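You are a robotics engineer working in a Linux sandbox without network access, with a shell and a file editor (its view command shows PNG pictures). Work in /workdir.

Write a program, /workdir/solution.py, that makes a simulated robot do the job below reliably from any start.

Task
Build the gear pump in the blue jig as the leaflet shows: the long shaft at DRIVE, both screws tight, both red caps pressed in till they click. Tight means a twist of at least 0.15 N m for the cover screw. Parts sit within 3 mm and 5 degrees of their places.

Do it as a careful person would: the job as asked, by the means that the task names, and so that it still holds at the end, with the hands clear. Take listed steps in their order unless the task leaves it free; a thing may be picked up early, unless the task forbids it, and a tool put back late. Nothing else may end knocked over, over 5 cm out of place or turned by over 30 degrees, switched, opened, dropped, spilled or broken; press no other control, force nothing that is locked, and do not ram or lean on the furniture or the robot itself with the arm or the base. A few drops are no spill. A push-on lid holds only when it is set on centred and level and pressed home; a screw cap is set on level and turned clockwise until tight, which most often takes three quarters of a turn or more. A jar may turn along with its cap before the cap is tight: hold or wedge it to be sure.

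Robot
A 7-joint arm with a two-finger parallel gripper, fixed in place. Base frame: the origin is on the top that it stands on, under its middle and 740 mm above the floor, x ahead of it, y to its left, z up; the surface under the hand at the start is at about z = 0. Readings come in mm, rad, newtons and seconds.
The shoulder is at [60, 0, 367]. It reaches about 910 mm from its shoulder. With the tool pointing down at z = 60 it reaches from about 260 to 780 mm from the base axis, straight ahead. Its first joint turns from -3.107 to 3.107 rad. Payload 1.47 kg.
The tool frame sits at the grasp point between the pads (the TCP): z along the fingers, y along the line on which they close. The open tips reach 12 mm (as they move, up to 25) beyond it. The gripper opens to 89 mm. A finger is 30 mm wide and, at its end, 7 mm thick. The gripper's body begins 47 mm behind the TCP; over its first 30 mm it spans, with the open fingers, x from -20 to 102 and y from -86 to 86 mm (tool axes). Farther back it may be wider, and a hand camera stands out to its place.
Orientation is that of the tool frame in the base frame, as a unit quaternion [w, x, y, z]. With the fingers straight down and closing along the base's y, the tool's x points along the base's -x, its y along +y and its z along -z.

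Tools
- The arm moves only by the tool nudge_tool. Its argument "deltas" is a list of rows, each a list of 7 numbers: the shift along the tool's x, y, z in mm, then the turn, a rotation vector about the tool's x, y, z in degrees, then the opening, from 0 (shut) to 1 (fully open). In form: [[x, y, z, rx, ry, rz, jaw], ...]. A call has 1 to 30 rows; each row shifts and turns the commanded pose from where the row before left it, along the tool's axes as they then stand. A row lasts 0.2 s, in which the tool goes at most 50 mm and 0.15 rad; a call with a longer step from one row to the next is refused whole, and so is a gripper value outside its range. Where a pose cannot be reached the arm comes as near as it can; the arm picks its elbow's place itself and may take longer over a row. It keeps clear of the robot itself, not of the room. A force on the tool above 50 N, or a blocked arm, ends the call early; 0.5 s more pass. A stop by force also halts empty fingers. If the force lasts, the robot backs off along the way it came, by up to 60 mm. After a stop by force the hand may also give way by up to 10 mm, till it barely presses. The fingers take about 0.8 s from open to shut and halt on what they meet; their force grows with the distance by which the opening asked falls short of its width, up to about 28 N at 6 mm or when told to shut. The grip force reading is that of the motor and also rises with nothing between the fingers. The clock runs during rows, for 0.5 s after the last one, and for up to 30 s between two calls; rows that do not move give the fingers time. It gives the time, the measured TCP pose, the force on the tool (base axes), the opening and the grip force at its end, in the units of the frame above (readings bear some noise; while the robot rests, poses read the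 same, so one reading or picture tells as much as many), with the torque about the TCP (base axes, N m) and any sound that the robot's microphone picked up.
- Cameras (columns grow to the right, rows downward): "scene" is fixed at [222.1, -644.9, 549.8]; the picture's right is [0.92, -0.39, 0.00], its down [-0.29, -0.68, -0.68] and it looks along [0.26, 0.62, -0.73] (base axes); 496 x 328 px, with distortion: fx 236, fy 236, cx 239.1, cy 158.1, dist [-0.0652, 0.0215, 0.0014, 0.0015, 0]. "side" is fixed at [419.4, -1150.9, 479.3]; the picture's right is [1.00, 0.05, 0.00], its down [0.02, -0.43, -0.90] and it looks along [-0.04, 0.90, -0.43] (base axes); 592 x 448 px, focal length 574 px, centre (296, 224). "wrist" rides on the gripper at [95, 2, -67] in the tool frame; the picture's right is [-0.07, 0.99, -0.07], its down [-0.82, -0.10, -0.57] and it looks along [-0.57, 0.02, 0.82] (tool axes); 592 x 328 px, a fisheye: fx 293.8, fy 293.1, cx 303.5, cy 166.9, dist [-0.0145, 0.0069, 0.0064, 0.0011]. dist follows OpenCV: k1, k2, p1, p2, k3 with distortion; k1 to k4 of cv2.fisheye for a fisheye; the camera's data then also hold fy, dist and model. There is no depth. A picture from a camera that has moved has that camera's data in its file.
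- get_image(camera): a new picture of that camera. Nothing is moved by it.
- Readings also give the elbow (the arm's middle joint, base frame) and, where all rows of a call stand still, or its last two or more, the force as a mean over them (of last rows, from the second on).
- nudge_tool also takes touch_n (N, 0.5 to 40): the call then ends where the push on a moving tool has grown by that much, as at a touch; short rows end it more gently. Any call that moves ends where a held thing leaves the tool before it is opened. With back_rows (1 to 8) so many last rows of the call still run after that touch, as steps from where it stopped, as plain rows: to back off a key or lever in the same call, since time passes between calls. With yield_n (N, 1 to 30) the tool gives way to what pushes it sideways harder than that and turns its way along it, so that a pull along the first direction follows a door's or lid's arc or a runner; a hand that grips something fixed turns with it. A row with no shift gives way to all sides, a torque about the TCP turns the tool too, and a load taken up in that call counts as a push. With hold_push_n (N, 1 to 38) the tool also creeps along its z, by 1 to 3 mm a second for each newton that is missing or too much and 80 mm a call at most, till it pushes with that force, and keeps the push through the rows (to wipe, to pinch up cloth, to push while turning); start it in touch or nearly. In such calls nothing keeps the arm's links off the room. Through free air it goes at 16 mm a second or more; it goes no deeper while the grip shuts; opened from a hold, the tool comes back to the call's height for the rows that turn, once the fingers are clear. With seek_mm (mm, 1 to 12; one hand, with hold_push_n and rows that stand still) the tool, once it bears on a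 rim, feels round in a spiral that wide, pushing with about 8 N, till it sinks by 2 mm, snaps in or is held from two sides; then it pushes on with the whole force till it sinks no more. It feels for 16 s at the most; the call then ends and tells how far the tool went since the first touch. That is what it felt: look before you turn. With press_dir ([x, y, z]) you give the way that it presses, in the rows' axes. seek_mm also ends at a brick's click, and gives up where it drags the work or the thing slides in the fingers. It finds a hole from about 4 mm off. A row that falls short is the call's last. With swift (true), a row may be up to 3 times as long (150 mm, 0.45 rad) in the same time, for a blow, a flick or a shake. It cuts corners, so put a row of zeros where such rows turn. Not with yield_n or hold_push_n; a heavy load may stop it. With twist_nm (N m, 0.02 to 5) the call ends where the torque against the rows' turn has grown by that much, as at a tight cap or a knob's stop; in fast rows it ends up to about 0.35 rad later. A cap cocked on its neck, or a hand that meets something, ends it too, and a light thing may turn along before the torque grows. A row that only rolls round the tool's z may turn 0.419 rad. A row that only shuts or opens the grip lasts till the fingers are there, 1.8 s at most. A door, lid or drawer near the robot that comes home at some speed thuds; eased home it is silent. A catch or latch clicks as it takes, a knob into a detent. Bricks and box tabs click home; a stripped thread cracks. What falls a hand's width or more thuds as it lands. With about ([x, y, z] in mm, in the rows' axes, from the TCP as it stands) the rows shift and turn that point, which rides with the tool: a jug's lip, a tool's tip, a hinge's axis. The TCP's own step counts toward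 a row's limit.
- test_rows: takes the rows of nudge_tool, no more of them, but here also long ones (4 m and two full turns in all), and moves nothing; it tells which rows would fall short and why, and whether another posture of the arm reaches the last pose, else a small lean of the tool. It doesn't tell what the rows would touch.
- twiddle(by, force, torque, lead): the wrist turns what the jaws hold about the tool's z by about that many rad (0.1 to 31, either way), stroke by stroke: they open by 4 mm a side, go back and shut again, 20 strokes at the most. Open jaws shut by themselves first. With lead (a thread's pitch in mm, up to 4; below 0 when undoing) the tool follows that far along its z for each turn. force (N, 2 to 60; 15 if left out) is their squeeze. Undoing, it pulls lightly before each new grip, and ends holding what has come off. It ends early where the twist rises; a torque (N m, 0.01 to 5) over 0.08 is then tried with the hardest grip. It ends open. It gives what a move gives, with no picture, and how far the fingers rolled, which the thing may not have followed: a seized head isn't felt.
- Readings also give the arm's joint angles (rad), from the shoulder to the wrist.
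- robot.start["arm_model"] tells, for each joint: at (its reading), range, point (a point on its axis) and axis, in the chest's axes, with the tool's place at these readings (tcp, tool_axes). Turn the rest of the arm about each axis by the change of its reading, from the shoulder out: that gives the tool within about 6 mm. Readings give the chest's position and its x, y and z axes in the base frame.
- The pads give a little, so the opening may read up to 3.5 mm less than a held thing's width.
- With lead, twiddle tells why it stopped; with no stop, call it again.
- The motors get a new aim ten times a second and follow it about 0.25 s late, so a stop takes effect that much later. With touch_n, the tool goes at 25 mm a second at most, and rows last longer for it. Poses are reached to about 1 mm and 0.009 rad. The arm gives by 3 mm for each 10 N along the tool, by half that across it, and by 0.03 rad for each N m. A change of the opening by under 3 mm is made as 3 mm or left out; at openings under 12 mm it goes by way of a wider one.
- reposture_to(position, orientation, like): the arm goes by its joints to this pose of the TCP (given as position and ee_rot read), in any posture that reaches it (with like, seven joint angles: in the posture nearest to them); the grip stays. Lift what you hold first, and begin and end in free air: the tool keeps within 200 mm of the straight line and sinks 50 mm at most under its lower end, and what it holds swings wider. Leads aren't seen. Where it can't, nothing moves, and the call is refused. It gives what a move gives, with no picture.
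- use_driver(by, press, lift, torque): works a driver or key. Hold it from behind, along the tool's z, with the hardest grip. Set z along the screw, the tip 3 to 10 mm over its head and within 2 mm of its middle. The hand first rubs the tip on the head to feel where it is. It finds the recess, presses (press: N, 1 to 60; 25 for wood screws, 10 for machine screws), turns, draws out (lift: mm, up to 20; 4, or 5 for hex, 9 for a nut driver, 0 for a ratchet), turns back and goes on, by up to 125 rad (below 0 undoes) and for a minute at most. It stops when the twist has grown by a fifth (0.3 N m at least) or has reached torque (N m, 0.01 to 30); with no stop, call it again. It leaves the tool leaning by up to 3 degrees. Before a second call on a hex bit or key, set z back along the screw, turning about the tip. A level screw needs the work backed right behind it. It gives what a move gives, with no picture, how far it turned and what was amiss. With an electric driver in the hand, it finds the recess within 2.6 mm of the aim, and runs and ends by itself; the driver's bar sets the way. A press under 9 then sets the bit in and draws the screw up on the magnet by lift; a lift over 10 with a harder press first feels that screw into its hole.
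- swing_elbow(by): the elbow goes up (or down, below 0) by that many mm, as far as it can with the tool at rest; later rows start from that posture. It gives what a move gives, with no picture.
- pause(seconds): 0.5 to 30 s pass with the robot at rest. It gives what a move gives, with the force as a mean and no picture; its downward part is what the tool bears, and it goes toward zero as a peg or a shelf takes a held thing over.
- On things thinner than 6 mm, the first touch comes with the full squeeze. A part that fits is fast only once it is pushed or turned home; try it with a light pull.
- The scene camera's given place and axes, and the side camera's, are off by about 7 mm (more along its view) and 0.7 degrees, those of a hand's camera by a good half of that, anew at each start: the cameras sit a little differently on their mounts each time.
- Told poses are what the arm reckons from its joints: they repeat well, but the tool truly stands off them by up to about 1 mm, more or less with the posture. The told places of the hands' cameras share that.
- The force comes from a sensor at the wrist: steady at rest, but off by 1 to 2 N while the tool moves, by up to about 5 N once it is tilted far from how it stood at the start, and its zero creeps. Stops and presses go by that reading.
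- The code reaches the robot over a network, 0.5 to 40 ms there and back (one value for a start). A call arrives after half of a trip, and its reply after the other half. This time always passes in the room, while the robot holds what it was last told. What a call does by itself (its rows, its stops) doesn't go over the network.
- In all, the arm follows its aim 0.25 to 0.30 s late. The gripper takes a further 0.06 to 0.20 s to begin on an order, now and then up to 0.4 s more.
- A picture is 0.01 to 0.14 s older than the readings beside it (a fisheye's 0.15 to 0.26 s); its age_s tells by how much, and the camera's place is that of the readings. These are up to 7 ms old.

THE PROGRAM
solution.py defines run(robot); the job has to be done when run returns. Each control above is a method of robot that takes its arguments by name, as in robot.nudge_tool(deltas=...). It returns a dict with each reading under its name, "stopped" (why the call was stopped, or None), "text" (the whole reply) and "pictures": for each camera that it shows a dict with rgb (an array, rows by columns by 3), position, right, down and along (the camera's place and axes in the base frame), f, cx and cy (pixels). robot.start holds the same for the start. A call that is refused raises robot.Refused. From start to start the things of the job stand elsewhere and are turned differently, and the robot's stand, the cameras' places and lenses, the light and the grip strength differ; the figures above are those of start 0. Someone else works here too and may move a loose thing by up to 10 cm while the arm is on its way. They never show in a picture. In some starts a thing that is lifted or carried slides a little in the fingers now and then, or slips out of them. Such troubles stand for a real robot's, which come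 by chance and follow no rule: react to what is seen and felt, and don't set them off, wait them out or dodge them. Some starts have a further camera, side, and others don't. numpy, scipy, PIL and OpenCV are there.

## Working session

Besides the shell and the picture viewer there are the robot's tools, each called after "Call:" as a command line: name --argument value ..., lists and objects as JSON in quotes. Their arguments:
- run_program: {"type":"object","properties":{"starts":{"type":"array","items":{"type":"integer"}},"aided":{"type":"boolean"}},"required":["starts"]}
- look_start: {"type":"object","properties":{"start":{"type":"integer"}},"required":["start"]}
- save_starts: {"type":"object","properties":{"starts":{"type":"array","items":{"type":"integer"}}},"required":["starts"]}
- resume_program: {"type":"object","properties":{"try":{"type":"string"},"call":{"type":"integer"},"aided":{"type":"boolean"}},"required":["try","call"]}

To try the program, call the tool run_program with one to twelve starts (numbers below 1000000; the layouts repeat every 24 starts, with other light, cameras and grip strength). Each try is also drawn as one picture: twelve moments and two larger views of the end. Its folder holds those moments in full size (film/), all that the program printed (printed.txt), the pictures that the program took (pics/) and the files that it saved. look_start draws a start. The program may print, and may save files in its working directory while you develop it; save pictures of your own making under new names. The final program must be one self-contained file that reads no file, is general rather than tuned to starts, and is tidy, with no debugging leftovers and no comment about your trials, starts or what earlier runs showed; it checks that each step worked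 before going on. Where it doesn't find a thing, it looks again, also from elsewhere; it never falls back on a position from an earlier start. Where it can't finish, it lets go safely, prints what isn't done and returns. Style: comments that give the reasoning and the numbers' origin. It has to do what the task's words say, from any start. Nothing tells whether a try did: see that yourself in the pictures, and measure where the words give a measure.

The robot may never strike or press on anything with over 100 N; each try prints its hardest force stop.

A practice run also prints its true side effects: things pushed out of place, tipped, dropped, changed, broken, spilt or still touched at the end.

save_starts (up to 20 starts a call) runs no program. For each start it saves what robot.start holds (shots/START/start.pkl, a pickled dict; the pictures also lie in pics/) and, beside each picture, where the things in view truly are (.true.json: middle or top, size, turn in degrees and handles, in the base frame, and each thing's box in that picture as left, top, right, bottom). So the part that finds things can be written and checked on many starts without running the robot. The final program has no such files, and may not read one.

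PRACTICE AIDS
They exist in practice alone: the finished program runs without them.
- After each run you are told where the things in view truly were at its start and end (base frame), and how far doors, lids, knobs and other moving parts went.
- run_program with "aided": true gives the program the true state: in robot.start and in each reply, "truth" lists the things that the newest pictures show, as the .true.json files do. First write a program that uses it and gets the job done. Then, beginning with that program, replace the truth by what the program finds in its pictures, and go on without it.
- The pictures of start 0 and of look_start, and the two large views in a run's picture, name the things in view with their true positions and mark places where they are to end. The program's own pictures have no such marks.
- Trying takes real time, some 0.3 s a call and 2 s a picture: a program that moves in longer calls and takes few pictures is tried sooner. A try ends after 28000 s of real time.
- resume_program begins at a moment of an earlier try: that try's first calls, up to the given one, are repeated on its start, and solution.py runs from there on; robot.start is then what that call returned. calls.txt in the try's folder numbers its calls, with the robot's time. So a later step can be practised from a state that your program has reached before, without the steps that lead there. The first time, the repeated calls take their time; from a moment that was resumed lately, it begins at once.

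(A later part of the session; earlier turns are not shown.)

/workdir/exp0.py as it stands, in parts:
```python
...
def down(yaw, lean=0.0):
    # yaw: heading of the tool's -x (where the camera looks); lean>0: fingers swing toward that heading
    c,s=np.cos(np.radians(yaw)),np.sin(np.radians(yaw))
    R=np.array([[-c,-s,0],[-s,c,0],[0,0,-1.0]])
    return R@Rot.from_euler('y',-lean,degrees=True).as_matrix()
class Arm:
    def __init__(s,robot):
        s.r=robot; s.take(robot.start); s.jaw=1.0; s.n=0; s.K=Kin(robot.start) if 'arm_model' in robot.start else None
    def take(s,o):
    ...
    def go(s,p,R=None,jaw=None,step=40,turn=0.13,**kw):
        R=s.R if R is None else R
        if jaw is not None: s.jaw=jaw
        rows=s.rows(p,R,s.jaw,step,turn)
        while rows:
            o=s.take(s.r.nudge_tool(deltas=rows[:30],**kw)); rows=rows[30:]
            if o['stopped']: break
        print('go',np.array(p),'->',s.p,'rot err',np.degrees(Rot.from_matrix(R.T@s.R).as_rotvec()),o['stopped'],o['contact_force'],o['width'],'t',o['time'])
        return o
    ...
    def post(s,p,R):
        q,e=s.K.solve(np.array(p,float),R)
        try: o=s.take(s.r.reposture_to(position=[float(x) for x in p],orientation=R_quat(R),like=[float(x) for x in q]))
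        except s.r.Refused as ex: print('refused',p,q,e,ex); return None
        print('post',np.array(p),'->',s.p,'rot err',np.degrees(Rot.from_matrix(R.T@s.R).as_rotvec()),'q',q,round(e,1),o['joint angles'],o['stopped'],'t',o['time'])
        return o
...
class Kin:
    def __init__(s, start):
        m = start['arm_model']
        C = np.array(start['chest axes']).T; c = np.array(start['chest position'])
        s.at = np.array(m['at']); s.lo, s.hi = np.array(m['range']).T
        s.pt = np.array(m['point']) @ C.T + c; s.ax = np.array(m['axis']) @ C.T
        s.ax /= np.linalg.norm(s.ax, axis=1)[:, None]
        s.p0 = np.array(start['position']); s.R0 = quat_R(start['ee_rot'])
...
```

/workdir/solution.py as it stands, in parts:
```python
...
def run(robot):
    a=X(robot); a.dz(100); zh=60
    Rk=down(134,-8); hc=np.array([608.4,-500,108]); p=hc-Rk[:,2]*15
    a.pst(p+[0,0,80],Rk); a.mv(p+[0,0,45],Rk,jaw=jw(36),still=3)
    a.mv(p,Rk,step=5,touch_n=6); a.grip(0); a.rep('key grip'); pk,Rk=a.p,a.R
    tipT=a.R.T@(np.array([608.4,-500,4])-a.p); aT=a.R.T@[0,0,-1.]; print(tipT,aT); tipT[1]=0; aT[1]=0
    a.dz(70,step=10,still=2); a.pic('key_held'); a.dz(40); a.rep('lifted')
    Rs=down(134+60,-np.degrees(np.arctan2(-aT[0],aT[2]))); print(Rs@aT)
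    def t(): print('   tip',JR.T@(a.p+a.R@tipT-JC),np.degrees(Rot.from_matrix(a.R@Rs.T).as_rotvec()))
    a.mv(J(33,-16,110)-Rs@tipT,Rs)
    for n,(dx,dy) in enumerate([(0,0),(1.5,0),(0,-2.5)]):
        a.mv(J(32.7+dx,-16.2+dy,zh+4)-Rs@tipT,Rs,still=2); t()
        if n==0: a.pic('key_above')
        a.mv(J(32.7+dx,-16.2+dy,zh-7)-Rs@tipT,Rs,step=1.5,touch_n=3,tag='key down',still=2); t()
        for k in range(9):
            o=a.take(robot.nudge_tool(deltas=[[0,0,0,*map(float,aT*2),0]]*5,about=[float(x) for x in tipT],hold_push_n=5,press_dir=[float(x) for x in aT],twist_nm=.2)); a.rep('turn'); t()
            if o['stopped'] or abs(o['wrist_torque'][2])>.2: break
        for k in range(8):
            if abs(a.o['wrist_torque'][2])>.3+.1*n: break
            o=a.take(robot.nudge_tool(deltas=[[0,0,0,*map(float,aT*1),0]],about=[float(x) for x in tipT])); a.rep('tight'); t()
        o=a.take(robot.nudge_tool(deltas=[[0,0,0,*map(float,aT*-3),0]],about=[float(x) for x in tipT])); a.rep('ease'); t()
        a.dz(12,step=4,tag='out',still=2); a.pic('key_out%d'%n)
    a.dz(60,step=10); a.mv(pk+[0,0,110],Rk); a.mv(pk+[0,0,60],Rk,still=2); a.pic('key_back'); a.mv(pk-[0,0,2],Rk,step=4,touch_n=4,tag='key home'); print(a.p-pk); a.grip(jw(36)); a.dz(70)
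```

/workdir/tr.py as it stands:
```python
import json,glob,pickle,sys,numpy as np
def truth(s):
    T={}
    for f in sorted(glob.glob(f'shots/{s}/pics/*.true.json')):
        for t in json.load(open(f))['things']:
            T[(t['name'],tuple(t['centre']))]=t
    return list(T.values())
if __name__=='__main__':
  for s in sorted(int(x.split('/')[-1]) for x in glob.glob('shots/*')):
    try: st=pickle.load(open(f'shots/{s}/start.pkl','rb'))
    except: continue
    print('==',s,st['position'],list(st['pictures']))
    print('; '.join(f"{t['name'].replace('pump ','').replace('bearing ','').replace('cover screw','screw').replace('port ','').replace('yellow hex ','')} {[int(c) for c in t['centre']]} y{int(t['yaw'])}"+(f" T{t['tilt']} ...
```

View /workdir/v/a.png

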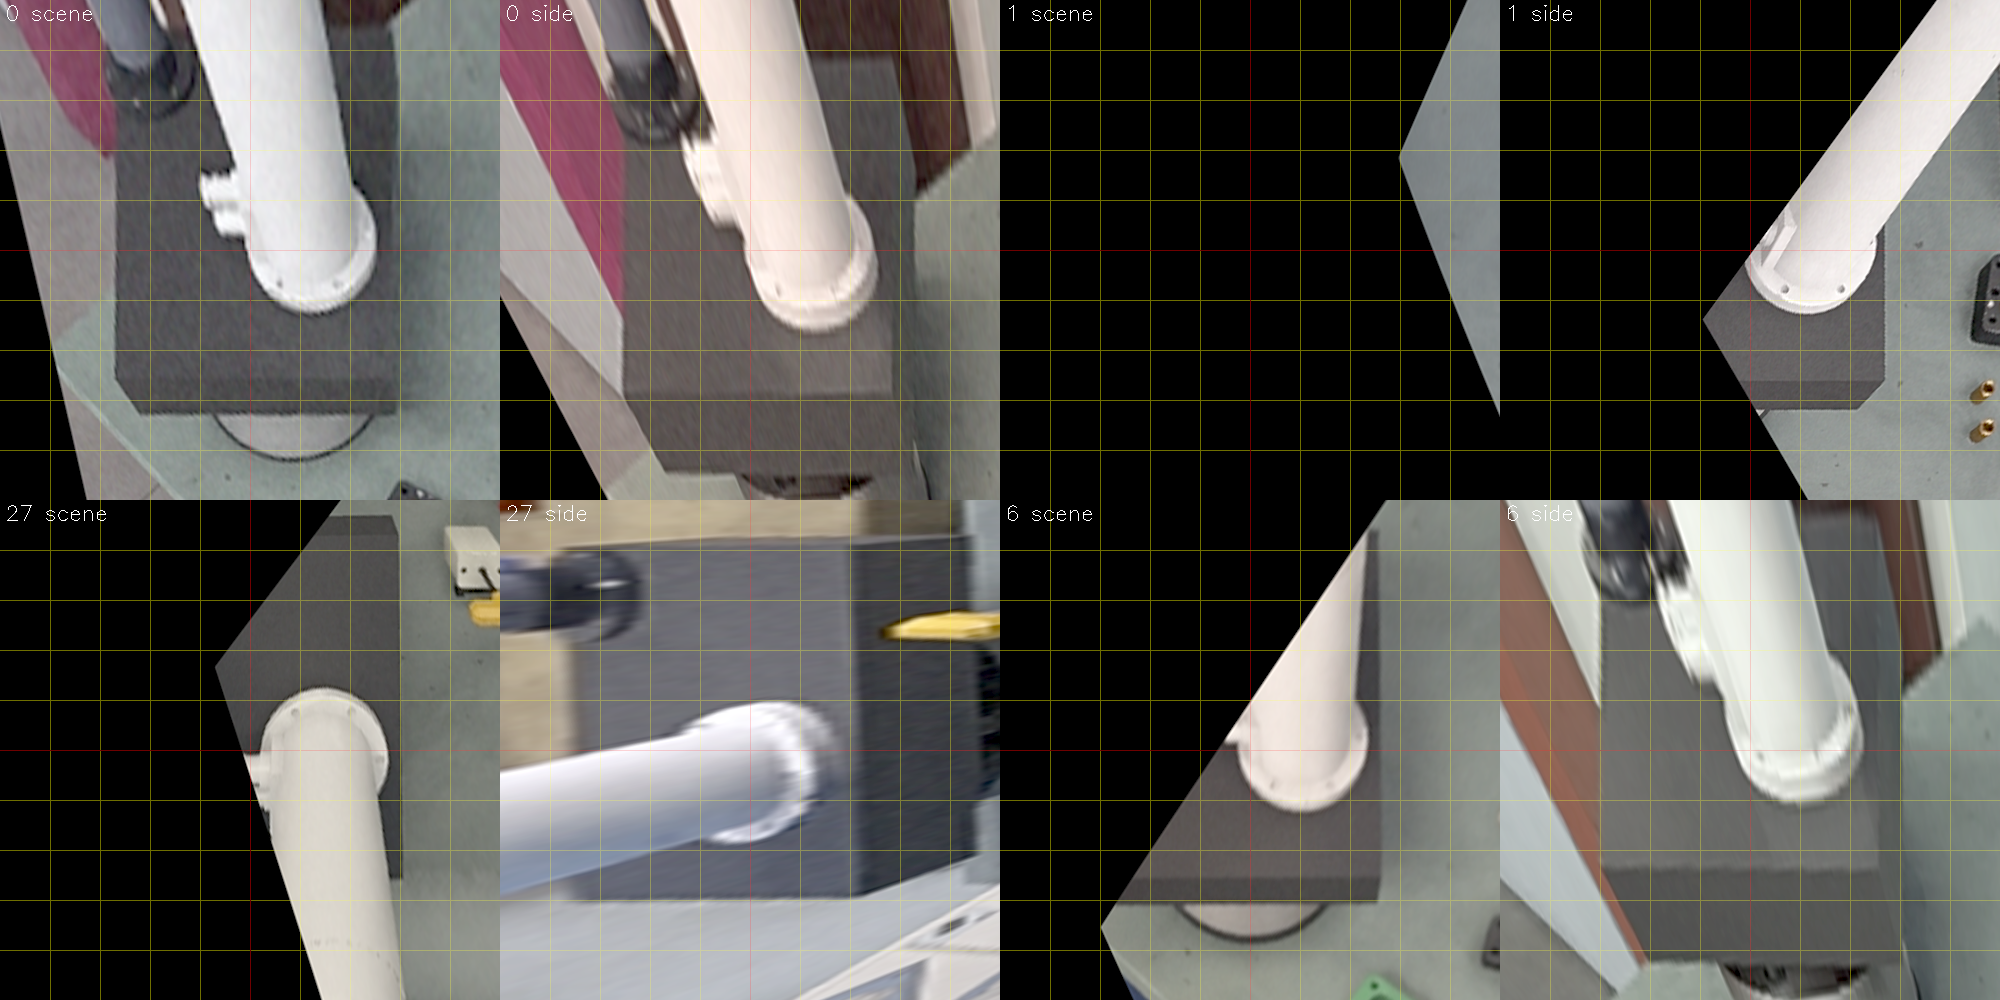

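```bash
mkdir -p /workdir/src; cd /workdir/src; cat > 01_geometry.py <<'E'
"""Builds the gear pump in the blue jig, in the order of the leaflet.

The wrist camera finds the jig and is calibrated on it, then finds the parts by their colour and
outline. Each part is looked at again just before it is taken. Grips and paths are chosen against
a height map of the bench. Each step is checked by touch, by sound or by the wrist's torque.

Lengths are in mm, forces in N, angles in degrees (joint angles in rad). A pose is a 4 x 4 matrix
in the base frame; the helpers also take stacks of poses.
"""
import itertools

import cv2
import numpy as np
from scipy.optimize import least_squares
from scipy.spatial.transform import Rotation


class Setback(Exception):
    """One attempt went wrong; the step can be tried again after a new look."""


class CannotFinish(Exception):
    """The job has to be left unfinished."""


# ---------------------------------------------------------------------------------------------
# Geometry
# ---------------------------------------------------------------------------------------------

def shift(x, y, z):
    offset = np.stack(np.broadcast_arrays(x, y, z), -1)
    pose = np.tile(np.eye(4), offset.shape[:-1] + (1, 1))
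    pose[..., :3, 3] = offset
    return pose


def spin(axis, degrees):
    angle = np.radians(np.asarray(degrees, float))
    i, j = {"x": (1, 2), "y": (2, 0), "z": (0, 1)}[axis]
    pose = np.tile(np.eye(4), angle.shape + (1, 1))
    pose[..., i, i] = pose[..., j, j] = np.cos(angle)
    pose[..., j, i], pose[..., i, j] = np.sin(angle), -np.sin(angle)
    return pose


def rigid(position, rotation):
    pose = shift(*position)
    pose[:3, :3] = rotation
    return pose


def twist(values):
    """The pose for a shift and a rotation vector (degrees), given as six numbers."""
    return rigid(values[:3], Rotation.from_rotvec(np.radians(values[3:6])).as_matrix())


def untwist(pose):
    return np.r_[pose[:3, 3], np.degrees(Rotation.from_matrix(pose[:3, :3]).as_rotvec())]


inverse = np.linalg.inv


def place(pose, points):
    return np.asarray(points, float) @ np.swapaxes(pose[..., :3, :3], -1, -2) + pose[..., None, :3, 3]


def point(pose, x=0.0, y=0.0, z=0.0):
    return (pose @ np.array([x, y, z, 1.0]))[..., :3]


def raised(pose, height):
    return shift(0, 0, height) @ pose


def facing(heading, lean=0.0):
    """Tool axes. The camera looks toward the heading; a lean above 0 swings the fingers that way."""
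    return spin("z", heading) @ spin("y", 180 - np.asarray(lean, float))


def bearing(vector):
    return np.degrees(np.arctan2(vector[..., 1], vector[..., 0]))


def heading_of(pose):
    """The heading of a tool pose, or the yaw of a part: both keep their y axis level."""
    return bearing(pose[..., :3, 1]) - 90


def tilt_of(pose):
    return np.degrees(np.arccos(np.clip(pose[..., 2, 2], -1, 1)))


def wrap(degrees, period=360):
    return (degrees + period / 2) % period - period / 2


def unit(vectors):
    return vectors / (np.linalg.norm(vectors, axis=-1, keepdims=True) + 1e-9)


def combinations(*axes):
    """All combinations of the given values, as one flat array for each axis."""
    return [grid.ravel() for grid in np.meshgrid(*[np.asarray(a, float) for a in axes], indexing="ij")]


def circle(x, y, z, radius, count=24):
    angle = np.arange(count) * 2 * np.pi / count
    return np.c_[x + radius * np.cos(angle), y + radius * np.sin(angle), np.full(count, float(z))]


def rectangle(x0, x1, y0, y1, z=0.0):
    return np.array([[x0, y0, z], [x1, y0, z], [x1, y1, z], [x0, y1, z]], float)


def loop(points):
    """An edge is a list of rows: a point and the edge's direction there. This one is closed."""
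    return np.c_[points, unit(np.roll(points, -1, 0) - np.roll(points, 1, 0))]


def stretch(start, end, spacing=2.5):
    """A straight edge."""
    start, end = np.asarray(start, float), np.asarray(end, float)
    count = max(2, int(np.linalg.norm(end - start) / spacing))
    points = start + (np.arange(count)[:, None] + 0.5) / count * (end - start)
    return np.c_[points, np.tile(unit(end - start), (count, 1))]


E
cat > 03_robot.py <<'E'
# ---------------------------------------------------------------------------------------------
# The robot's shape and the room around it
# ---------------------------------------------------------------------------------------------

def tip_reach(opening):
    """How far the fingertips stand beyond the TCP: they swing on 55 mm links, from 12 to 25 mm."""
    return np.sqrt(55 ** 2 - (np.asarray(opening) / 2 - 9.5) ** 2) - 30


def block(xs, ys, zs, spacing):
    axes = [np.linspace(a, b, int(np.ceil(abs(b - a) / spacing)) + 1) for a, b in (xs, ys, zs)]
    return np.stack(combinations(*axes), -1)


def both_sides(*blocks):
    points = np.vstack(blocks)
    return np.vstack([points, points * [1, -1, 1]])


def finger_points(opening):
    """The fingers in the tool frame: 30 wide, 7 thick at the end and 13 from 14 mm up."""
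    inner, tip = opening / 2, tip_reach(opening)
    return both_sides(block((-15, 15), (inner, inner + 7), (tip - 7, tip), 4),
                      block((-15, 15), (inner, inner + 13), (tip - 35, tip - 14), 7))


# Gripper body, connector box, camera with its bracket, and wrist, as measured in side pictures.
HAND_BODY = np.vstack([block((-27, 27), (-50, 50), (-47, -75), 14),
                       block((-37, 37), (-52, 52), (-90, -150), 18),
                       block((-55, -30), (-20, 20), (-85, -125), 13),
                       block((75, 110), (-18, 18), (-62, -105), 12),
                       block((40, 70), (-10, 10), (-95, -135), 15)]
                      + [circle(0, 0, z, 47, 14) for z in range(-165, -290, -20)])
WRIST_LENGTH = 247      # from the TCP back to the level of the sixth joint (arm_model)
WRIST_REACH = 712       # that point's reach from the shoulder, less 10 mm to keep the elbow bent


def body_points(opening):
    inner, tip = opening / 2, tip_reach(opening)
    return np.vstack([HAND_BODY,
                      both_sides(block((-18, 18), (inner + 2, inner + 18), (tip - 52, tip - 38), 12),
                                 block((-15, 15), (inner + 18, inner + 44), (-65, tip - 58), 14))])


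class Chain:
    """Kinematics of the arm, from robot.start["arm_model"]. Works on stacks of postures."""

    def __init__(self, start, tool):
        model = start["arm_model"]
        chest = rigid(start["chest position"], np.array(start["chest axes"]).T)
        self.rest = np.array(model["at"])
        self.low, self.high = np.array(model["range"]).T
        self.points = place(chest, model["point"])
        self.axes = unit(np.array(model["axis"]) @ chest[:3, :3].T)
        self.skews = [np.cross(np.eye(3), axis) for axis in self.axes]
        self.tool = tool
        self.shoulder = self.points[0]

    def forward(self, postures):
        """The tool's pose, and a point and the axis of each joint."""
        angles = np.atleast_2d(postures) - self.rest
        pose = np.tile(np.eye(4), (len(angles), 1, 1))
        points, axes = [], []
        for angle, centre, axis, skew in zip(angles.T, self.points, self.axes, self.skews):
            points.append(point(pose, *centre))
            axes.append(pose[:, :3, :3] @ axis)
            step = np.tile(np.eye(4), (len(angles), 1, 1))
            angle = angle[:, None, None]
            step[:, :3, :3] += np.sin(angle) * skew + (1 - np.cos(angle)) * (skew @ skew)
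            step[:, :3, 3] = centre - step[:, :3, :3] @ centre
            pose = pose @ step
        return pose @ self.tool, np.stack(points, 1), np.stack(axes, 1)

    def follow(self, goals, postures, rounds=25):
        """Damped least squares from the given postures. Also tells which ones got there."""
        postures = np.array(np.atleast_2d(postures), float)
        scale = 300     # mm that count as much as one rad
        for left in range(rounds, 0, -1):
            pose, points, axes = self.forward(postures)
            turn = goals[..., :3, :3] @ np.swapaxes(pose[:, :3, :3], 1, 2)
            error = np.c_[(goals[..., :3, 3] - pose[:, :3, 3]) / scale,
                          Rotation.from_matrix(turn).as_rotvec()][..., None]
            columns = np.concatenate([np.cross(axes, pose[:, None, :3, 3] - points) / scale, axes], 2)
            jacobian = np.swapaxes(columns, 1, 2)
            # The spare joint keeps the elbow up; the last rounds only close the error.
            drift = np.zeros(postures.shape + (1,))
            drift[:, 2, 0] = -0.3 * postures[:, 2] * (left > 10)
            gain = columns @ inverse(jacobian @ columns + 1e-3 * np.eye(6))
            step = (gain @ (error - jacobian @ drift) + drift)[..., 0]
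            step *= np.minimum(1, 0.4 / (np.abs(step).max(1, keepdims=True) + 1e-9))
            postures = np.clip(postures + step, self.low + 0.08, self.high - 0.08)
        return postures, np.linalg.norm(error[..., 0], axis=1) * scale < 1

    def solve(self, goal):
        """Postures that reach the goal, the plainest first."""
        base = np.radians(bearing(point(goal, z=-WRIST_LENGTH) - self.shoulder))
        seeds = [[base, 0.3, 0, 1.8, forearm, 1.2, roll] for forearm in (-1, 0, 1) for roll in (-2, 0, 2)]
        postures, there = self.follow(goal, seeds, 40)
        postures = postures[there & (np.abs(postures[:, 2]) < 0.6)]
        return postures[np.argsort(np.abs(postures[:, [2, 4, 6]]) @ [1, 0.3, 0.1])]

    def forearm_points(self, postures):
        """The underside of the wrist and the forearm, a tube of 58 mm radius."""
        joints = self.forward(postures)[1]
        share = np.linspace(0, 1, 7)[:, None]
        centres = np.concatenate([joints[:, 5:6] + share * (joints[:, 3:4] - joints[:, 5:6]),
                                  (joints[:, 5:6] + joints[:, 6:7]) / 2], 1)
        bowl = np.vstack([circle(0, 0, -10, 57, 8), circle(0, 0, -45, 37, 8), [[0, 0, -58]]])
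        return (centres[:, :, None] + bowl).reshape(len(joints), -1, 3)


class HeightMap:
    """Everything on the bench stands on it, so one height for each square millimetre will do.

    An obstacle is a set of points: their hull in plan, as high as the highest of them. A pose that
    clears the map can also be reached and left straight from above.
    """
    CORNER = np.array([-500, -1100])
    SIZE = (2200, 1700)

    def __init__(self, table, obstacles):
        self.table = table
        self.obstacles = sorted(obstacles, key=lambda points: points[:, 2].max())
        self.layers = {}

    def layer(self, margin):
        """The map with every obstacle grown sideways by the margin."""
        if margin not in self.layers:
            heights = np.full(self.SIZE, self.table, np.float32)
            rim = circle(0, 0, 0, max(margin - 0.5, 0), 12)[:, :2]      # drawing adds half a cell
            for points in self.obstacles:
                grown = (points[:, None, :2] + rim - self.CORNER).reshape(-1, 2)
                hull = cv2.convexHull(np.round(grown * 16).astype(np.int32))
                cv2.fillConvexPoly(heights, hull, float(points[:, 2].max()), shift=4)
            self.layers[margin] = heights
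        return self.layers[margin]

    def above(self, points, margin):
        cells = np.round(points[..., :2] - self.CORNER).astype(np.int32)
        rows, columns = cells[..., 1].clip(0, self.SIZE[0] - 1), cells[..., 0].clip(0, self.SIZE[1] - 1)
        return points[..., 2] - self.layer(margin)[rows, columns]

    def headroom(self, points, margin):
        return self.above(points, margin).min(-1)

    def hides(self, points, eye):
        """Which points cannot be seen from the eye."""
        rays = points[..., None, :] + np.arange(3, 130, 4)[:, None] * unit(eye - points)[..., None, :]
        return self.headroom(rays, 0) < 0


# The robot's own stand, the post on it and the arm's foot, as measured in the fixed cameras.
STAND = [rectangle(-140, 140, -135, 220, 105), circle(-105, 175, 900, 50), circle(60, 0, 420, 70)]


# ---------------------------------------------------------------------------------------------
# Moving the arm
# ---------------------------------------------------------------------------------------------

class Arm:
    """The robot's controls, in terms of poses."""
    MARGIN = 12         # kept all round on the way from place to place

    def __init__(self, robot):
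        self.robot = robot
        self.take(robot.start)
        self.chain = Chain(robot.start, self.pose)
        self.opening = self.width       # the opening last asked for
        self.load = np.zeros((0, 3))    # points of the held part, in the tool frame

    def take(self, reply):
        w, x, y, z = reply["ee_rot"]
        self.pose = rigid(reply["position"], Rotation.from_quat([x, y, z, w]).as_matrix())
        self.posture = np.array(reply["joint angles"])
        self.force = np.array(reply["contact_force"])
        self.torque = np.array(reply["wrist_torque"])
        self.width = reply["width"]
        self.stopped = reply.get("stopped") or ""
        self.sound = str(reply.get("heard", ""))

    @property
    def height(self):
        return self.pose[2, 3]

    @property
    def tip_height(self):
        return point(self.pose, z=tip_reach(self.width))[2]

    def row(self, motion=(0, 0, 0, 0, 0, 0), opening=None):
        opening = self.opening if opening is None else opening
        jaw = min(1.0, (opening + 0.5) / 89.3) if opening > 0 else 0.0   # from the width readings
        return [float(value) for value in motion] + [float(jaw)]

    def run(self, rows, **options):
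        """Runs the rows, 30 to a call. Returns why they were stopped, or ""."""
        for first in range(0, len(rows), 30):
            self.take(self.robot.nudge_tool(deltas=rows[first:first + 30], **options))
            self.check_load()
            if self.stopped:
                break
        return self.stopped

    def check_load(self):
        if len(self.load) and ("left the tool" in self.stopped or self.width < 3):
            self.load = self.load[:0]
            raise Setback("the part slipped out of the fingers")

    def line(self, start, goal, step):
        """Rows for a straight move; 8 degrees a row is just under the 0.15 rad allowed."""
        motion = untwist(inverse(start) @ goal)
        count = int(max(1, np.ceil(np.linalg.norm(motion[:3]) / step), np.ceil(np.linalg.norm(motion[3:]) / 8)))
        poses = [twist(motion * k / count) for k in range(count + 1)]
        return [self.row(untwist(inverse(a) @ b)) for a, b in zip(poses, poses[1:])]

    def move(self, *goals, step=40, **options):
        """Straight lines through the goals. A still row at each lets the lagging arm catch up."""
        rows = []
        for start, goal in zip((self.pose,) + goals, goals):
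            rows += self.line(start, goal, step) + [self.row()]
        return self.run(rows, **options)

    def settle(self, goal):
        """Takes out what a move fell short by. Steps under 0.4 mm are lost in the joints."""
        for _ in range(2):
            error = untwist(inverse(self.pose) @ goal)
            if np.linalg.norm(point(goal)[:2] - point(self.pose)[:2]) > 0.4 or np.abs(error[3:]).max() > 0.5:
                self.move(goal)

    def feel(self, goal, step=2.5, force=3):
        """Creeps toward the goal and tells whether something was touched on the way.

        3 N is above the 1 to 2 N by which the reading is off in motion.
        """
        return bool(self.move(goal, step=step, touch_n=force))

    def jaws(self, opening):
        self.opening = opening
        if opening > 0:
            self.load = self.load[:0]
        self.run([self.row()])

    def headroom(self, room, poses, opening):
        """The least height of the hand and its load over what lies within the margin."""
        points = np.vstack([finger_points(opening), body_points(opening), self.load])
        return room.headroom(place(poses, points), self.MARGIN)

    def posture_for(self, room, goal, lift=0):
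        """A posture that reaches the goal clear of the room and can rise from there, or None."""
        if np.linalg.norm(point(goal, z=-WRIST_LENGTH) - self.chain.shoulder) > WRIST_REACH:
            return None
        for posture in self.chain.solve(goal)[:3]:
            if room.headroom(self.chain.forearm_points(posture), 0)[0] > 5:
                if not lift or self.chain.follow(raised(goal, lift), posture, 12)[1][0]:
                    return posture
        return None

    def route(self, room, goal, posture, opening):
        """The lowest way that clears the room: straight up, across by the joints, straight down."""
        ends = np.stack([self.pose, goal])
        lowest = ends[:, 2, 3] + np.maximum(0, self.MARGIN - self.headroom(room, ends, opening))
        for level in np.arange(lowest.min(), 480, 15):
            tops = raised(ends, np.maximum(lowest, level) - ends[:, 2, 3])
            (first, last), there = self.chain.follow(tops, [self.posture, posture], 12)
            postures = first + np.linspace(0, 1, 41)[:, None] * (last - first)
            path = self.chain.forward(postures)[0]
            if (there[1] and self.headroom(room, path, opening).min() > self.MARGIN - 2
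                    and room.headroom(self.chain.forearm_points(postures), 0).min() > 5):
                return tops, last, path
        raise Setback("no clear way was found for the arm")

    def travel(self, room, goal, opening=None):
        """Goes to the goal from above; on the way the jaws take the opening, if one is given."""
        posture = self.posture_for(room, goal)
        if posture is None:
            raise Setback("the arm cannot reach the pose")
        (top, over), last, path = self.route(room, goal, posture, max(self.width, opening or 0))
        rise = [top] if top[2, 3] > self.height + 1 else []
        if np.abs(last - self.posture).max() < 0.6:
            # Over so short a way the straight line is as good as the joints' own.
            if rise:
                self.move(top)
            self.opening = self.opening if opening is None else opening
            self.move(over, goal)
        else:
            if rise:
                self.move(top)
            x, y, z, w = Rotation.from_matrix(over[:3, :3]).as_quat().tolist()
            try:
                self.take(self.robot.reposture_to(position=point(over).tolist(),
                                                  orientation=[w, x, y, z], like=last.tolist()))
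                self.check_load()
            except self.robot.Refused:
                stations = [self.pose, *path[4:-1:4], over]
                self.run([row for a, b in zip(stations, stations[1:]) for row in self.line(a, b, 45)])
            if not self.stopped:
                self.opening = self.opening if opening is None else opening
                self.move(goal)
        if np.abs(untwist(inverse(self.pose) @ goal)).max() > 4:
            raise Setback(f"the arm did not get to its pose ({self.stopped})")


E
cat > 04_camera.py <<'E'
# ---------------------------------------------------------------------------------------------
# Pictures
# ---------------------------------------------------------------------------------------------

class View:
    """A picture with its camera. Colours are kept as logarithms: light then only adds to them."""

    def __init__(self, picture, mount=np.eye(4), hand=None):
        self.picture = picture
        axes = np.array([picture["right"], picture["down"], picture["along"]]).T
        self.told = rigid(picture["position"], axes)
        self.pose = self.told @ mount
        # The 6 keeps the grain in black areas from turning into large steps.
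        self.colour = np.log(cv2.GaussianBlur(picture["rgb"].astype(np.float32), (0, 0), 0.6) + 6)
        self.clear = np.zeros(self.colour.shape[:2], np.uint8)
        self.clear[3:-3, 3:-3] = 1
        if hand is not None:
            self.mask_hand(*hand)

    def mask_hand(self, tool, opening):
        """Blanks the fingers and their links, with room for the error of the camera's mount."""
        inner, tip = opening / 2, tip_reach(opening)
        slack = 1.0 if np.abs(self.pose - self.told).max() > 1e-6 else 5.0
        for side in (-1, 1):
            for outer, near, far in ((7, 0, 15), (13, 14, 40), (20, 33, 55), (45, 50, 75)):
                corners = block((-16 - slack, 16 + slack), (inner - slack, inner + outer + slack),
                                (tip - far, tip - near + slack), 100) * [1, side, 1]
                hull = cv2.convexHull(np.round(self.project(place(tool, corners))).astype(np.int32))
                cv2.fillConvexPoly(self.clear, hull, 0)

    @property
    def eye(self):
        return point(self.pose)

    def project(self, points, pose=None):
        pose = self.pose if pose is None else pose
        x, y, z = np.moveaxis((points - pose[:3, 3]) @ pose[:3, :3], -1, 0)
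        lens = self.picture
        off_axis = np.arctan2(np.hypot(x, y), z)
        if lens.get("model") == "fisheye":
            bent = off_axis * np.polyval([*lens["dist"][::-1], 1], off_axis ** 2)
            u, v = np.array([x, y]) * bent / (np.hypot(x, y) + 1e-9)
        else:
            k1, k2, p1, p2, k3 = lens["dist"] if lens.get("dist") is not None else np.zeros(5)
            x, y = np.array([x, y]) / np.maximum(z, 1)
            r2 = x * x + y * y
            radial = np.polyval([k3, k2, k1, 1], r2)
            u = x * radial + 2 * p1 * x * y + p2 * (r2 + 2 * x * x)
            v = y * radial + p1 * (r2 + 2 * y * y) + 2 * p2 * x * y
        pixels = np.stack([lens["cx"] + lens["f"] * u, lens["cy"] + lens.get("fy", lens["f"]) * v], -1)
        # Beyond 1.05 rad the fisheye's corners are black and the other lens models fold back.
        return np.where(off_axis[..., None] < 1.05, pixels, pixels * 0 + 5000 * unit(np.stack([u, v], -1)))

    @staticmethod
    def sample(image, pixels, method=cv2.INTER_LINEAR):
        # cv2.remap takes maps of under 32767 rows, so the pixels go in as rows of 512.
        flat = pixels.reshape(-1, 2).astype(np.float32)
        padded = np.vstack([flat, np.zeros((512 - len(flat) % 512, 2), np.float32)]).reshape(-1, 512, 2)
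        values = cv2.remap(image, padded, None, method, borderMode=cv2.BORDER_REPLICATE)
        return values.reshape(-1, *image.shape[2:])[:len(flat)].reshape(pixels.shape[:-1] + image.shape[2:])

    def shows(self, pixels):
        return self.sample(self.clear, pixels, cv2.INTER_NEAREST) > 0

    def plan(self, image, frame, xs, ys):
        """The image as seen from straight above, on the plane z = 0 of the frame."""
        x, y = np.meshgrid(xs, ys)
        pixels = self.project(place(frame, np.stack([x, y, 0 * x], -1)))
        return self.sample(image, pixels), self.shows(pixels)

    def trace(self, pose, edges):
        """Where the edges of a thing at this pose fall in the picture, and their normals there."""
        pixels = self.project(place(pose, edges[:, :3]))
        along = unit(self.project(place(pose, edges[:, :3] + 0.2 * edges[:, 3:6])) - pixels)
        return pixels, along[..., ::-1] * [1, -1]

    def find_edges(self, pixels, normals, reach):
        """The strongest step of colour near each pixel, along its normal, and a weight for it."""
        offsets = np.arange(-reach - 1, reach + 1.01, 0.25)
        lines = pixels[:, None] + offsets[:, None] * normals[:, None]
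        sideways = (normals[:, ::-1] * [1, -1])[:, None]
        # Blur is symmetric in plain brightness, so the step is located there.
        profile = sum(np.exp(self.sample(self.colour, lines + k * sideways, cv2.INTER_CUBIC)) for k in (-0.7, 0, 0.7))
        steps = np.linalg.norm(profile[:, 4:] - profile[:, :-4], axis=2)
        contrast = steps / np.linalg.norm(profile[:, 2:-2], axis=2)
        offsets = offsets[2:-2]
        peaks = (steps[:, 1:-1] >= steps[:, 2:]) & (steps[:, 1:-1] >= steps[:, :-2])
        merit = (contrast * np.exp(-0.5 * (offsets / reach) ** 2))[:, 1:-1] * peaks
        rows, best = np.arange(len(pixels)), merit.argmax(1) + 1
        before, at, after = (steps[rows, best + k] for k in (-1, 0, 1))
        offset = offsets[best] + 0.125 * np.clip((before - after) / (before - 2 * at + after - 1e-6), -1, 1)
        found = pixels + offset[:, None] * normals
        return found, np.clip(contrast[rows, best] / 0.12, 0, 1) * peaks.any(1) * self.shows(found)


def fit_edges(views, model, start, spread, reaches):
    """Moves a model till its edges lie on those of the pictures.

    model(values, view) gives the thing's pose and the camera's; model.edges(values, view) the edges
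    that can be seen. The spread says how far each value is expected to be from its start. Returns
    the values and the share of the edges that were found within a pixel.
    """
    values = start = np.array(start, float)
    for reach in reaches:
        matches = []
        for view in views:
            pose, view.pose = model.poses(values, view)
            edges = model.edges(pose, view)
            pixels, normals = view.trace(pose, edges)
            seen = view.shows(pixels)
            if seen.any():
                matches.append((view, edges[seen, :3], normals[seen],
                                *view.find_edges(pixels[seen], normals[seen], reach)))
        if not matches:
            return values, 0.0
        weights = np.concatenate([match[-1] for match in matches])

        def misses(trial):
            rows = []
            for view, points, normals, found, _ in matches:
                pose, camera = model.poses(trial, view)
                rows.append(((view.project(place(pose, points), camera) - found) * normals).sum(1))
            return np.concatenate(rows)

        values = least_squares(lambda trial: np.r_[misses(trial) * weights, 0.3 * (trial - start) / spread],
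                               values, loss="cauchy", f_scale=max(0.4, reach / 4), max_nfev=12).x
    return values, float(np.mean(weights * (np.abs(misses(values)) < 1)))


# ---------------------------------------------------------------------------------------------
# The jig
# ---------------------------------------------------------------------------------------------
# Its frame sits in the middle of its top, with the DRIVE mark on the -y side. All sizes of the
# jig, the racks and the parts were measured in calibrated wrist pictures and with the jaws.

JIG_THICKNESS = 10
DRIVE_X = -12.5
JIG_OUTLINE = rectangle(-75, 75, -45, 45)
DRIVE_MARK = np.array([[DRIVE_X - 5.5, -36.3, 0], [DRIVE_X + 5.5, -36.3, 0], [DRIVE_X, -28.8, 0]])


def sides(corners, inset, spacing):
    pairs = zip(corners, np.roll(corners, -1, 0))
    return np.vstack([stretch(a + inset * unit(b - a), b - inset * unit(b - a), spacing) for a, b in pairs])


class JigModel:
    """Values: the jig's x, y, z and yaw, then the six errors of the wrist camera's mount."""
    RIM = sides(JIG_OUTLINE, 4, 6)
    MARKS = np.vstack([sides(DRIVE_MARK, 1, 2)]
                      + [loop(circle(x, y, 0, 4.25, 16)) for x in (-66, 66) for y in (-36, 36)])

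    @staticmethod
    def poses(values, view):
        return shift(*values[:3]) @ spin("z", values[3]), view.told @ twist(values[4:])

    def edges(self, pose, view):
        # On the near sides the blue top meets the blue flank, which gives no clean edge.
        outward = np.cross(self.RIM[:, 3:], [0, 0, 1])
        far = ((point(inverse(pose), *view.eye) - self.RIM[:, :3]) * outward).sum(1) < 0
        return np.vstack([self.RIM[far], self.MARKS])


def blue_patches(view):
    """Blue patches at table height, as (misfit to the jig's size, pose)."""
    red, green, blue = np.moveaxis(view.colour, -1, 0)
    mask = ((blue - red > 0.4) & (blue - green > 0.14)).astype(np.float32)
    cell = 2.5
    xs, ys = np.arange(-300, 900, cell), np.arange(-850, 850, cell)
    plan, seen = view.plan(mask, shift(0, 0, JIG_THICKNESS / 2), xs, ys)
    plan = cv2.morphologyEx(((plan > 0.5) & seen).astype(np.uint8), cv2.MORPH_CLOSE, np.ones((3, 3)))
    patches = []
    for outline in cv2.findContours(plan, cv2.RETR_EXTERNAL, cv2.CHAIN_APPROX_SIMPLE)[0]:
        (x, y), size, yaw = cv2.minAreaRect((outline * cell + [xs[0], ys[0]]).astype(np.float32))
        area = cv2.contourArea(outline) * cell ** 2
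        if area > 2500 and max(size) < 240:
            misfit = abs(max(size) / 150 - 1) + abs(min(size) / 90 - 1) + 1 - area / np.prod(size)
            patches.append((misfit, shift(x, y, JIG_THICKNESS / 2) @ spin("z", yaw + 90 * (size[0] < size[1]))))
    return patches


def mark_yellowness(view, jig):
    """How yellow the yellowest spot is where the jig's DRIVE arrow ought to be."""
    plan, seen = view.plan(view.colour, jig, np.arange(-21, -4), np.arange(-41, -25))
    return np.where(seen, plan[..., 0] - plan[..., 2], -1).max()


E
cd ..; cat > build.py <<'E'
import glob,sys
src=''.join(open(f).read() for f in sorted(glob.glob('/workdir/src/[0-9]*.py'))).rstrip()+'\n'
open('/workdir/main.py','w').write(src)
if len(sys.argv)>1:
    open('/workdir/solution.py','w').write(src+(''.join('\n\n'+open(f).read() for f in sys.argv[1:] if f!='final')))
E
python3 build.py; cat > t1.py <<'E'
from main import *
import pickle,glob,time
from tr import truth
np.set_printoptions(precision=1,suppress=True)
for s in sorted(int(x.split('/')[-1]) for x in glob.glob('shots/*')):
    st=pickle.load(open(f'shots/{s}/start.pkl','rb')); t=time.time()
    c=sorted([(m,n,T) for n,P in st['pictures'].items() for m,T in blue_patches(View(P))],key=lambda x:x[0])
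    print(s,[(round(m,2),n,point(T)[:2].astype(int).tolist(),int(wrap(heading_of(T),180))) for m,n,T in c[:4]])
print(time.time()-t)
E
python3 t1.py | sed 's/np.float64//g'
```

```text
0 [((0.24), 'scene', [344, -331], -46), ((0.44), 'side', [340, -337], -46), ((0.88), 'wrist', [358, -343], -46), ((0.97), 'wrist', [739, 570], 56)]
1 [((0.21), 'wrist', [467, 6], 0), ((0.35), 'scene', [470, -20], -1), ((0.41), 'side', [455, -6], 0), ((0.82), 'wrist', [457, 434], -18)]
2 [((0.17), 'wrist', [310, -330], -41), ((0.25), 'scene', [315, -318], -41), ((0.6), 'side', [323, -328], -43), ((0.91), 'wrist', [860, 440], -90)]
4 [((0.12), 'scene', [360, -336], -49), ((0.23), 'wrist', [350, -337], -49), ((0.6), 'wrist', [847, 498], 36), ((0.76), 'side', [343, -337], -49)]
5 [((0.21), 'scene', [292, -263], -45), ((0.28), 'wrist', [285, -277], -45), ((0.54), 'side', [286, -279], -45), ((1.23), 'wrist', [227, -648], -26)]
6 [((0.19), 'wrist', [350, -298], -44), ((0.25), 'scene', [344, -300], -43), ((0.55), 'side', [346, -313], -45), ((0.85), 'wrist', [556, 306], -77)]
7 [((0.2), 'wrist', [550, -9], 1), ((0.41), 'scene', [555, 14], 1), ((0.84), 'side', [517, 16], 0), ((0.87), 'scene', [10, -323], -52)]
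8 [((0.2), 'scene', [333, -278], -47), ((0.36), 'wrist', [349, -263], -47), ((0.59), 'side', [342, -301], -48), ((0.65), 'wrist', [830, 55], 74)]
9 [((0.16), 'wrist', [437, -283], -39), ((0.27), 'scene', [443, -283], -40), ((0.48), 'side', [428, -292], -39), ((1.09), 'wrist', [503, 241], -54)]
10 [((0.1), 'wrist', [336, -292], -49), ((0.22), 'scene', [328, -299], -49), ((0.51), 'side', [330, -295], -48), ((0.72), 'wrist', [723, 207], -80)]
11 [((0.08), 'wrist', [314, -342], -44), ((0.25), 'scene', [322, -343], -43), ((0.49), 'side', [325, -335], -45), ((0.67), 'wrist', [629, 266], -78)]
12 [((0.22), 'scene', [371, -283], -46), ((0.37), 'wrist', [381, -285], -45), ((0.46), 'side', [388, -307], -46), ((0.92), 'wrist', [592, 206], -74)]
13 [((0.23), 'scene', [319, -242], -44), ((0.45), 'wrist', [335, -243], -45), ((0.71), 'wrist', [771, 271], -90), ((0.71), 'side', [319, -245], -45)]
14 [((0.18), 'wrist', [306, -350], -50), ((0.28), 'scene', [295, -342], -50), ((0.92), 'side', [313, -338], -50), ((1.65), 'side', [360, 737], -68)]
15 [((0.24), 'scene', [320, -308], -42), ((0.5), 'side', [313, -330], -42), ((0.75), 'wrist', [510, 436], 45), ((0.87), 'wrist', [588, 331], -80)]
16 [((0.17), 'wrist', [357, -285], -40), ((0.25), 'scene', [349, -296], -39), ((0.32), 'side', [364, -278], -40), ((1.11), 'side', [242, 620], -67)]
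17 [((0.17), 'wrist', [463, -286], -39), ((0.17), 'scene', [449, -299], -39), ((0.64), 'side', [448, -275], -39), ((1.17), 'scene', [434, 677], 76)]
18 [((0.17), 'wrist', [348, -266], -48), ((0.24), 'scene', [353, -269], -49), ((0.55), 'side', [337, -268], -48), ((1.1), 'wrist', [728, 133], -74)]
19 [((0.39), 'scene', [242, -303], -48), ((0.42), 'wrist', [246, -296], -49), ((0.46), 'side', [248, -283], -49), ((0.82), 'wrist', [876, 717], 60)]
20 [((0.24), 'scene', [331, -289], -42), ((0.27), 'wrist', [329, -291], -41), ((0.81), 'side', [285, -256], -90)]
22 [((0.26), 'scene', [328, -231], -50), ((0.37), 'wrist', [334, -241], -50), ((0.49), 'side', [332, -224], -51), ((0.56), 'wrist', [760, 111], -90)]
23 [((0.11), 'wrist', [357, -266], -42), ((0.27), 'scene', [364, -254], -43), ((0.55), 'wrist', [865, 515], 60), ((0.67), 'side', [365, -269], -43)]
24 [((0.13), 'wrist', [335, -327], -46), ((0.23), 'scene', [354, -328], -46), ((0.58), 'side', [345, -327], -46), ((0.98), 'scene', [643, 513], 61)]
25 [((0.4), 'scene', [448, 7], 0), ((0.41), 'wrist', [488, -6], -1), ((0.46), 'side', [469, -3], 0), ((0.56), 'scene', [-134, 786], -80)]
26 [((0.2), 'wrist', [317, -333], -43), ((0.26), 'scene', [311, -331], -41), ((0.56), 'side', [276, -108], 50), ((0.58), 'side', [321, -327], -43)]
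27 [((0.11), 'wrist', [554, 202], -2), ((0.24), 'side', [563, 194], 0), ((0.26), 'scene', [556, 210], 0)]
28 [((0.13), 'wrist', [352, -330], -49), ((0.26), 'scene', [353, -347], -50), ((0.74), 'side', [351, -328], -49), ((1.0), 'wrist', [746, 18], -81)]
29 [((0.34), 'scene', [281, -281], -46), ((0.45), 'side', [284, -284], -45), ((0.55), 'wrist', [270, -281], -46), ((1.48), 'wrist', [-187, -211], -74)]
30 [((0.17), 'wrist', [346, -298], -45), ((0.35), 'scene', [342, -301], -43), ((0.43), 'side', [318, -299], -43), ((1.33), 'scene', [445, -774], -20)]
31 [((0.15), 'wrist', [551, -6], 1), ((0.41), 'side', [550, -13], 1), ((0.45), 'scene', [552, -9], 1), ((1.15), 'scene', [823, -368], 22)]
48 [((0.23), 'scene', [346, -316], -45), ((0.33), 'side', [339, -322], -46), ((0.5), 'wrist', [350, -339], -46), ((0.71), 'wrist', [675, 194], -75)]
51 [((0.23), 'wrist', [545, 205], -2), ((0.28), 'side', [596, 203], -2), ((0.44), 'scene', [542, 213], -1)]
1000 [((0.08), 'wrist', [353, -283], -39), ((0.22), 'scene', [342, -299], -39), ((0.52), 'side', [353, -288], -39), ((1.07), 'wrist', [858, 306], 45)]
1001 [((0.11), 'wrist', [458, -286], -39), ((0.3), 'scene', [462, -289], -38), ((0.4), 'side', [478, -294], -39), ((0.57), 'wrist', [707, -136], -45)]
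0.12367033958435059
```

```bash
cd /workdir; mkdir -p dev; cat > dev/collect.py <<'E'
import pickle, time
np.set_printoptions(precision=2, suppress=True, linewidth=160)
RACKS=[rectangle(131,320,-35,-5,13),rectangle(138,264,-128,-86,13),rectangle(130,222,52,85,13),rectangle(270,346,55,95,112)]
def leaf(frame,half=215): return [place(frame,rectangle(-half,half,y,200,min(270,(y+12)*1.9))) for y in range(-3,150,12)]
def run(robot):
    arm=Arm(robot); mount=np.eye(4); data=[]; truth={}
    cam=inverse(arm.pose)@View(robot.start['pictures']['wrist']).told
    def look(room,target,distance,tag,heading=0,lean=-15,angle=20):
        home=bearing(arm.chain.shoulder-target)
        h,l,d=combinations(range(-150,181,30),(0,-12,12,-24,24,36),(0,25,50,80,120,170))
        ray=np.array([-np.sin(np.radians(angle)),0,np.cos(np.radians(angle))])
        T=shift(*target)@facing(home+heading+h,lean+l)@shift(*(-point(cam)-ray*(distance+d)[:,None]).T)
        cost=abs(h)/30+abs(l)/8+d/30+1000*(arm.headroom(room,T,0)<12)
        for k in np.argsort(cost)[:60]:
            if cost[k]<1000 and arm.posture_for(room,T[k]) is not None:
                try: arm.travel(room,T[k],0)
                except Setback as e: print('setback',e,point(T[k]),h[k],l[k],arm.posture); continue
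                arm.run([arm.row()]) if tag=='cal' else 0
                o=robot.get_image(camera='wrist'); P=o['pictures']['wrist']
                for t in (o['truth']['things'] if isinstance(o['truth'],dict) else o['truth']): 
                    for key in [q for q in truth if q[0]==t['name'] and np.linalg.norm(np.subtract(q[1],t['centre']))<10]: del truth[key]
                    truth[(t['name'],tuple(t['centre']))]=t
                data.append(dict(tag=tag,P=P,T=arm.pose,w=arm.width,target=target,truth=o['truth']))
                print(tag,h[k],l[k],d[k],'err',untwist(inverse(arm.pose)@T[k]),o.get('time'),round(time.process_time(),1))
                return View(P,mount,(arm.pose,arm.width))
        print('no view',tag)
    m,jig=min([p for P in robot.start['pictures'].values() for p in blue_patches(View(P))],key=lambda p:p[0])
    v=look(HeightMap(265,STAND),point(jig),400,'jig',lean=-20)
    m,jig=min(blue_patches(v),key=lambda p:p[0]); ys=[mark_yellowness(v,jig@spin('z',a)) for a in (0,180)]
    jig=jig@spin('z',180*np.argmax(ys)); print('jig',m,ys,point(jig),heading_of(jig))
    room=HeightMap(78,STAND+[place(jig,RACKS[3])]+leaf(jig@shift(0,150,0),450))
    V=[look(room,point(jig),d,'cal',h,l,a) for h,l,d,a in ((0,-15,210,20),(100,0,210,24),(40,-32,230,16),(-40,8,210,26),(-110,-15,210,20))]
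    x=np.r_[point(jig),heading_of(jig),np.zeros(6)]
    x,share=fit_edges(V,JigModel(),x,[20,20,10,5,4,4,4,.5,.5,.5],(10,7,4,3,2,1.5)); print('cal',x,share)
    jig=shift(*x[:3])@spin('z',x[3]); mount=twist(x[4:])
    arm.travel(HeightMap(x[2],STAND),jig@shift(0,0,110)@facing(bearing(arm.chain.shoulder-point(jig))-x[3]),0); arm.move(raised(arm.pose,x[2]+32-arm.height)); arm.feel(raised(arm.pose,-16)); zt=arm.tip_height; print('touch',zt,arm.force)
    arm.move(raised(arm.pose,90))
    for sx in (-220,-70,80,230,370): look(room,point(jig,sx,0,-10),330,'survey',lean=-20)
    T=list(truth.values()); obs=STAND+[place(jig,r) for r in RACKS]
    for t in T:
        if 'leaf' in t['name']: obs+=leaf(shift(*t['centre'][:2],0)@spin('z',t['yaw'])@shift(0,-97,0))
        else: obs.append(circle(*t['centre'][:2],t['foot_top_z'][1],max(t['size'][:2+(t['tilt']>0)])/2))
    room=HeightMap(x[2]-10,obs)
    T=[t for t in T if 'leaf' not in t['name'] and 'key' not in t['name']]; T.remove([t for t in T if 'dowel' in t['name']][0])
    while T:
        t=min(T,key=lambda t:np.linalg.norm(np.array(t['centre'])-data[-1]['target'])); T.remove(t); look(room,np.array(t['centre']),165,t['name'])
    pickle.dump(dict(data=data,x=x,zt=zt,truth=list(truth.values()),start={k:v for k,v in robot.start.items() if k!='pictures'}),open('set.pkl','wb'))
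    print('done',len(truth),x,share,zt)
E
python3 build.py dev/collect.py
```

```text
(no output)
```

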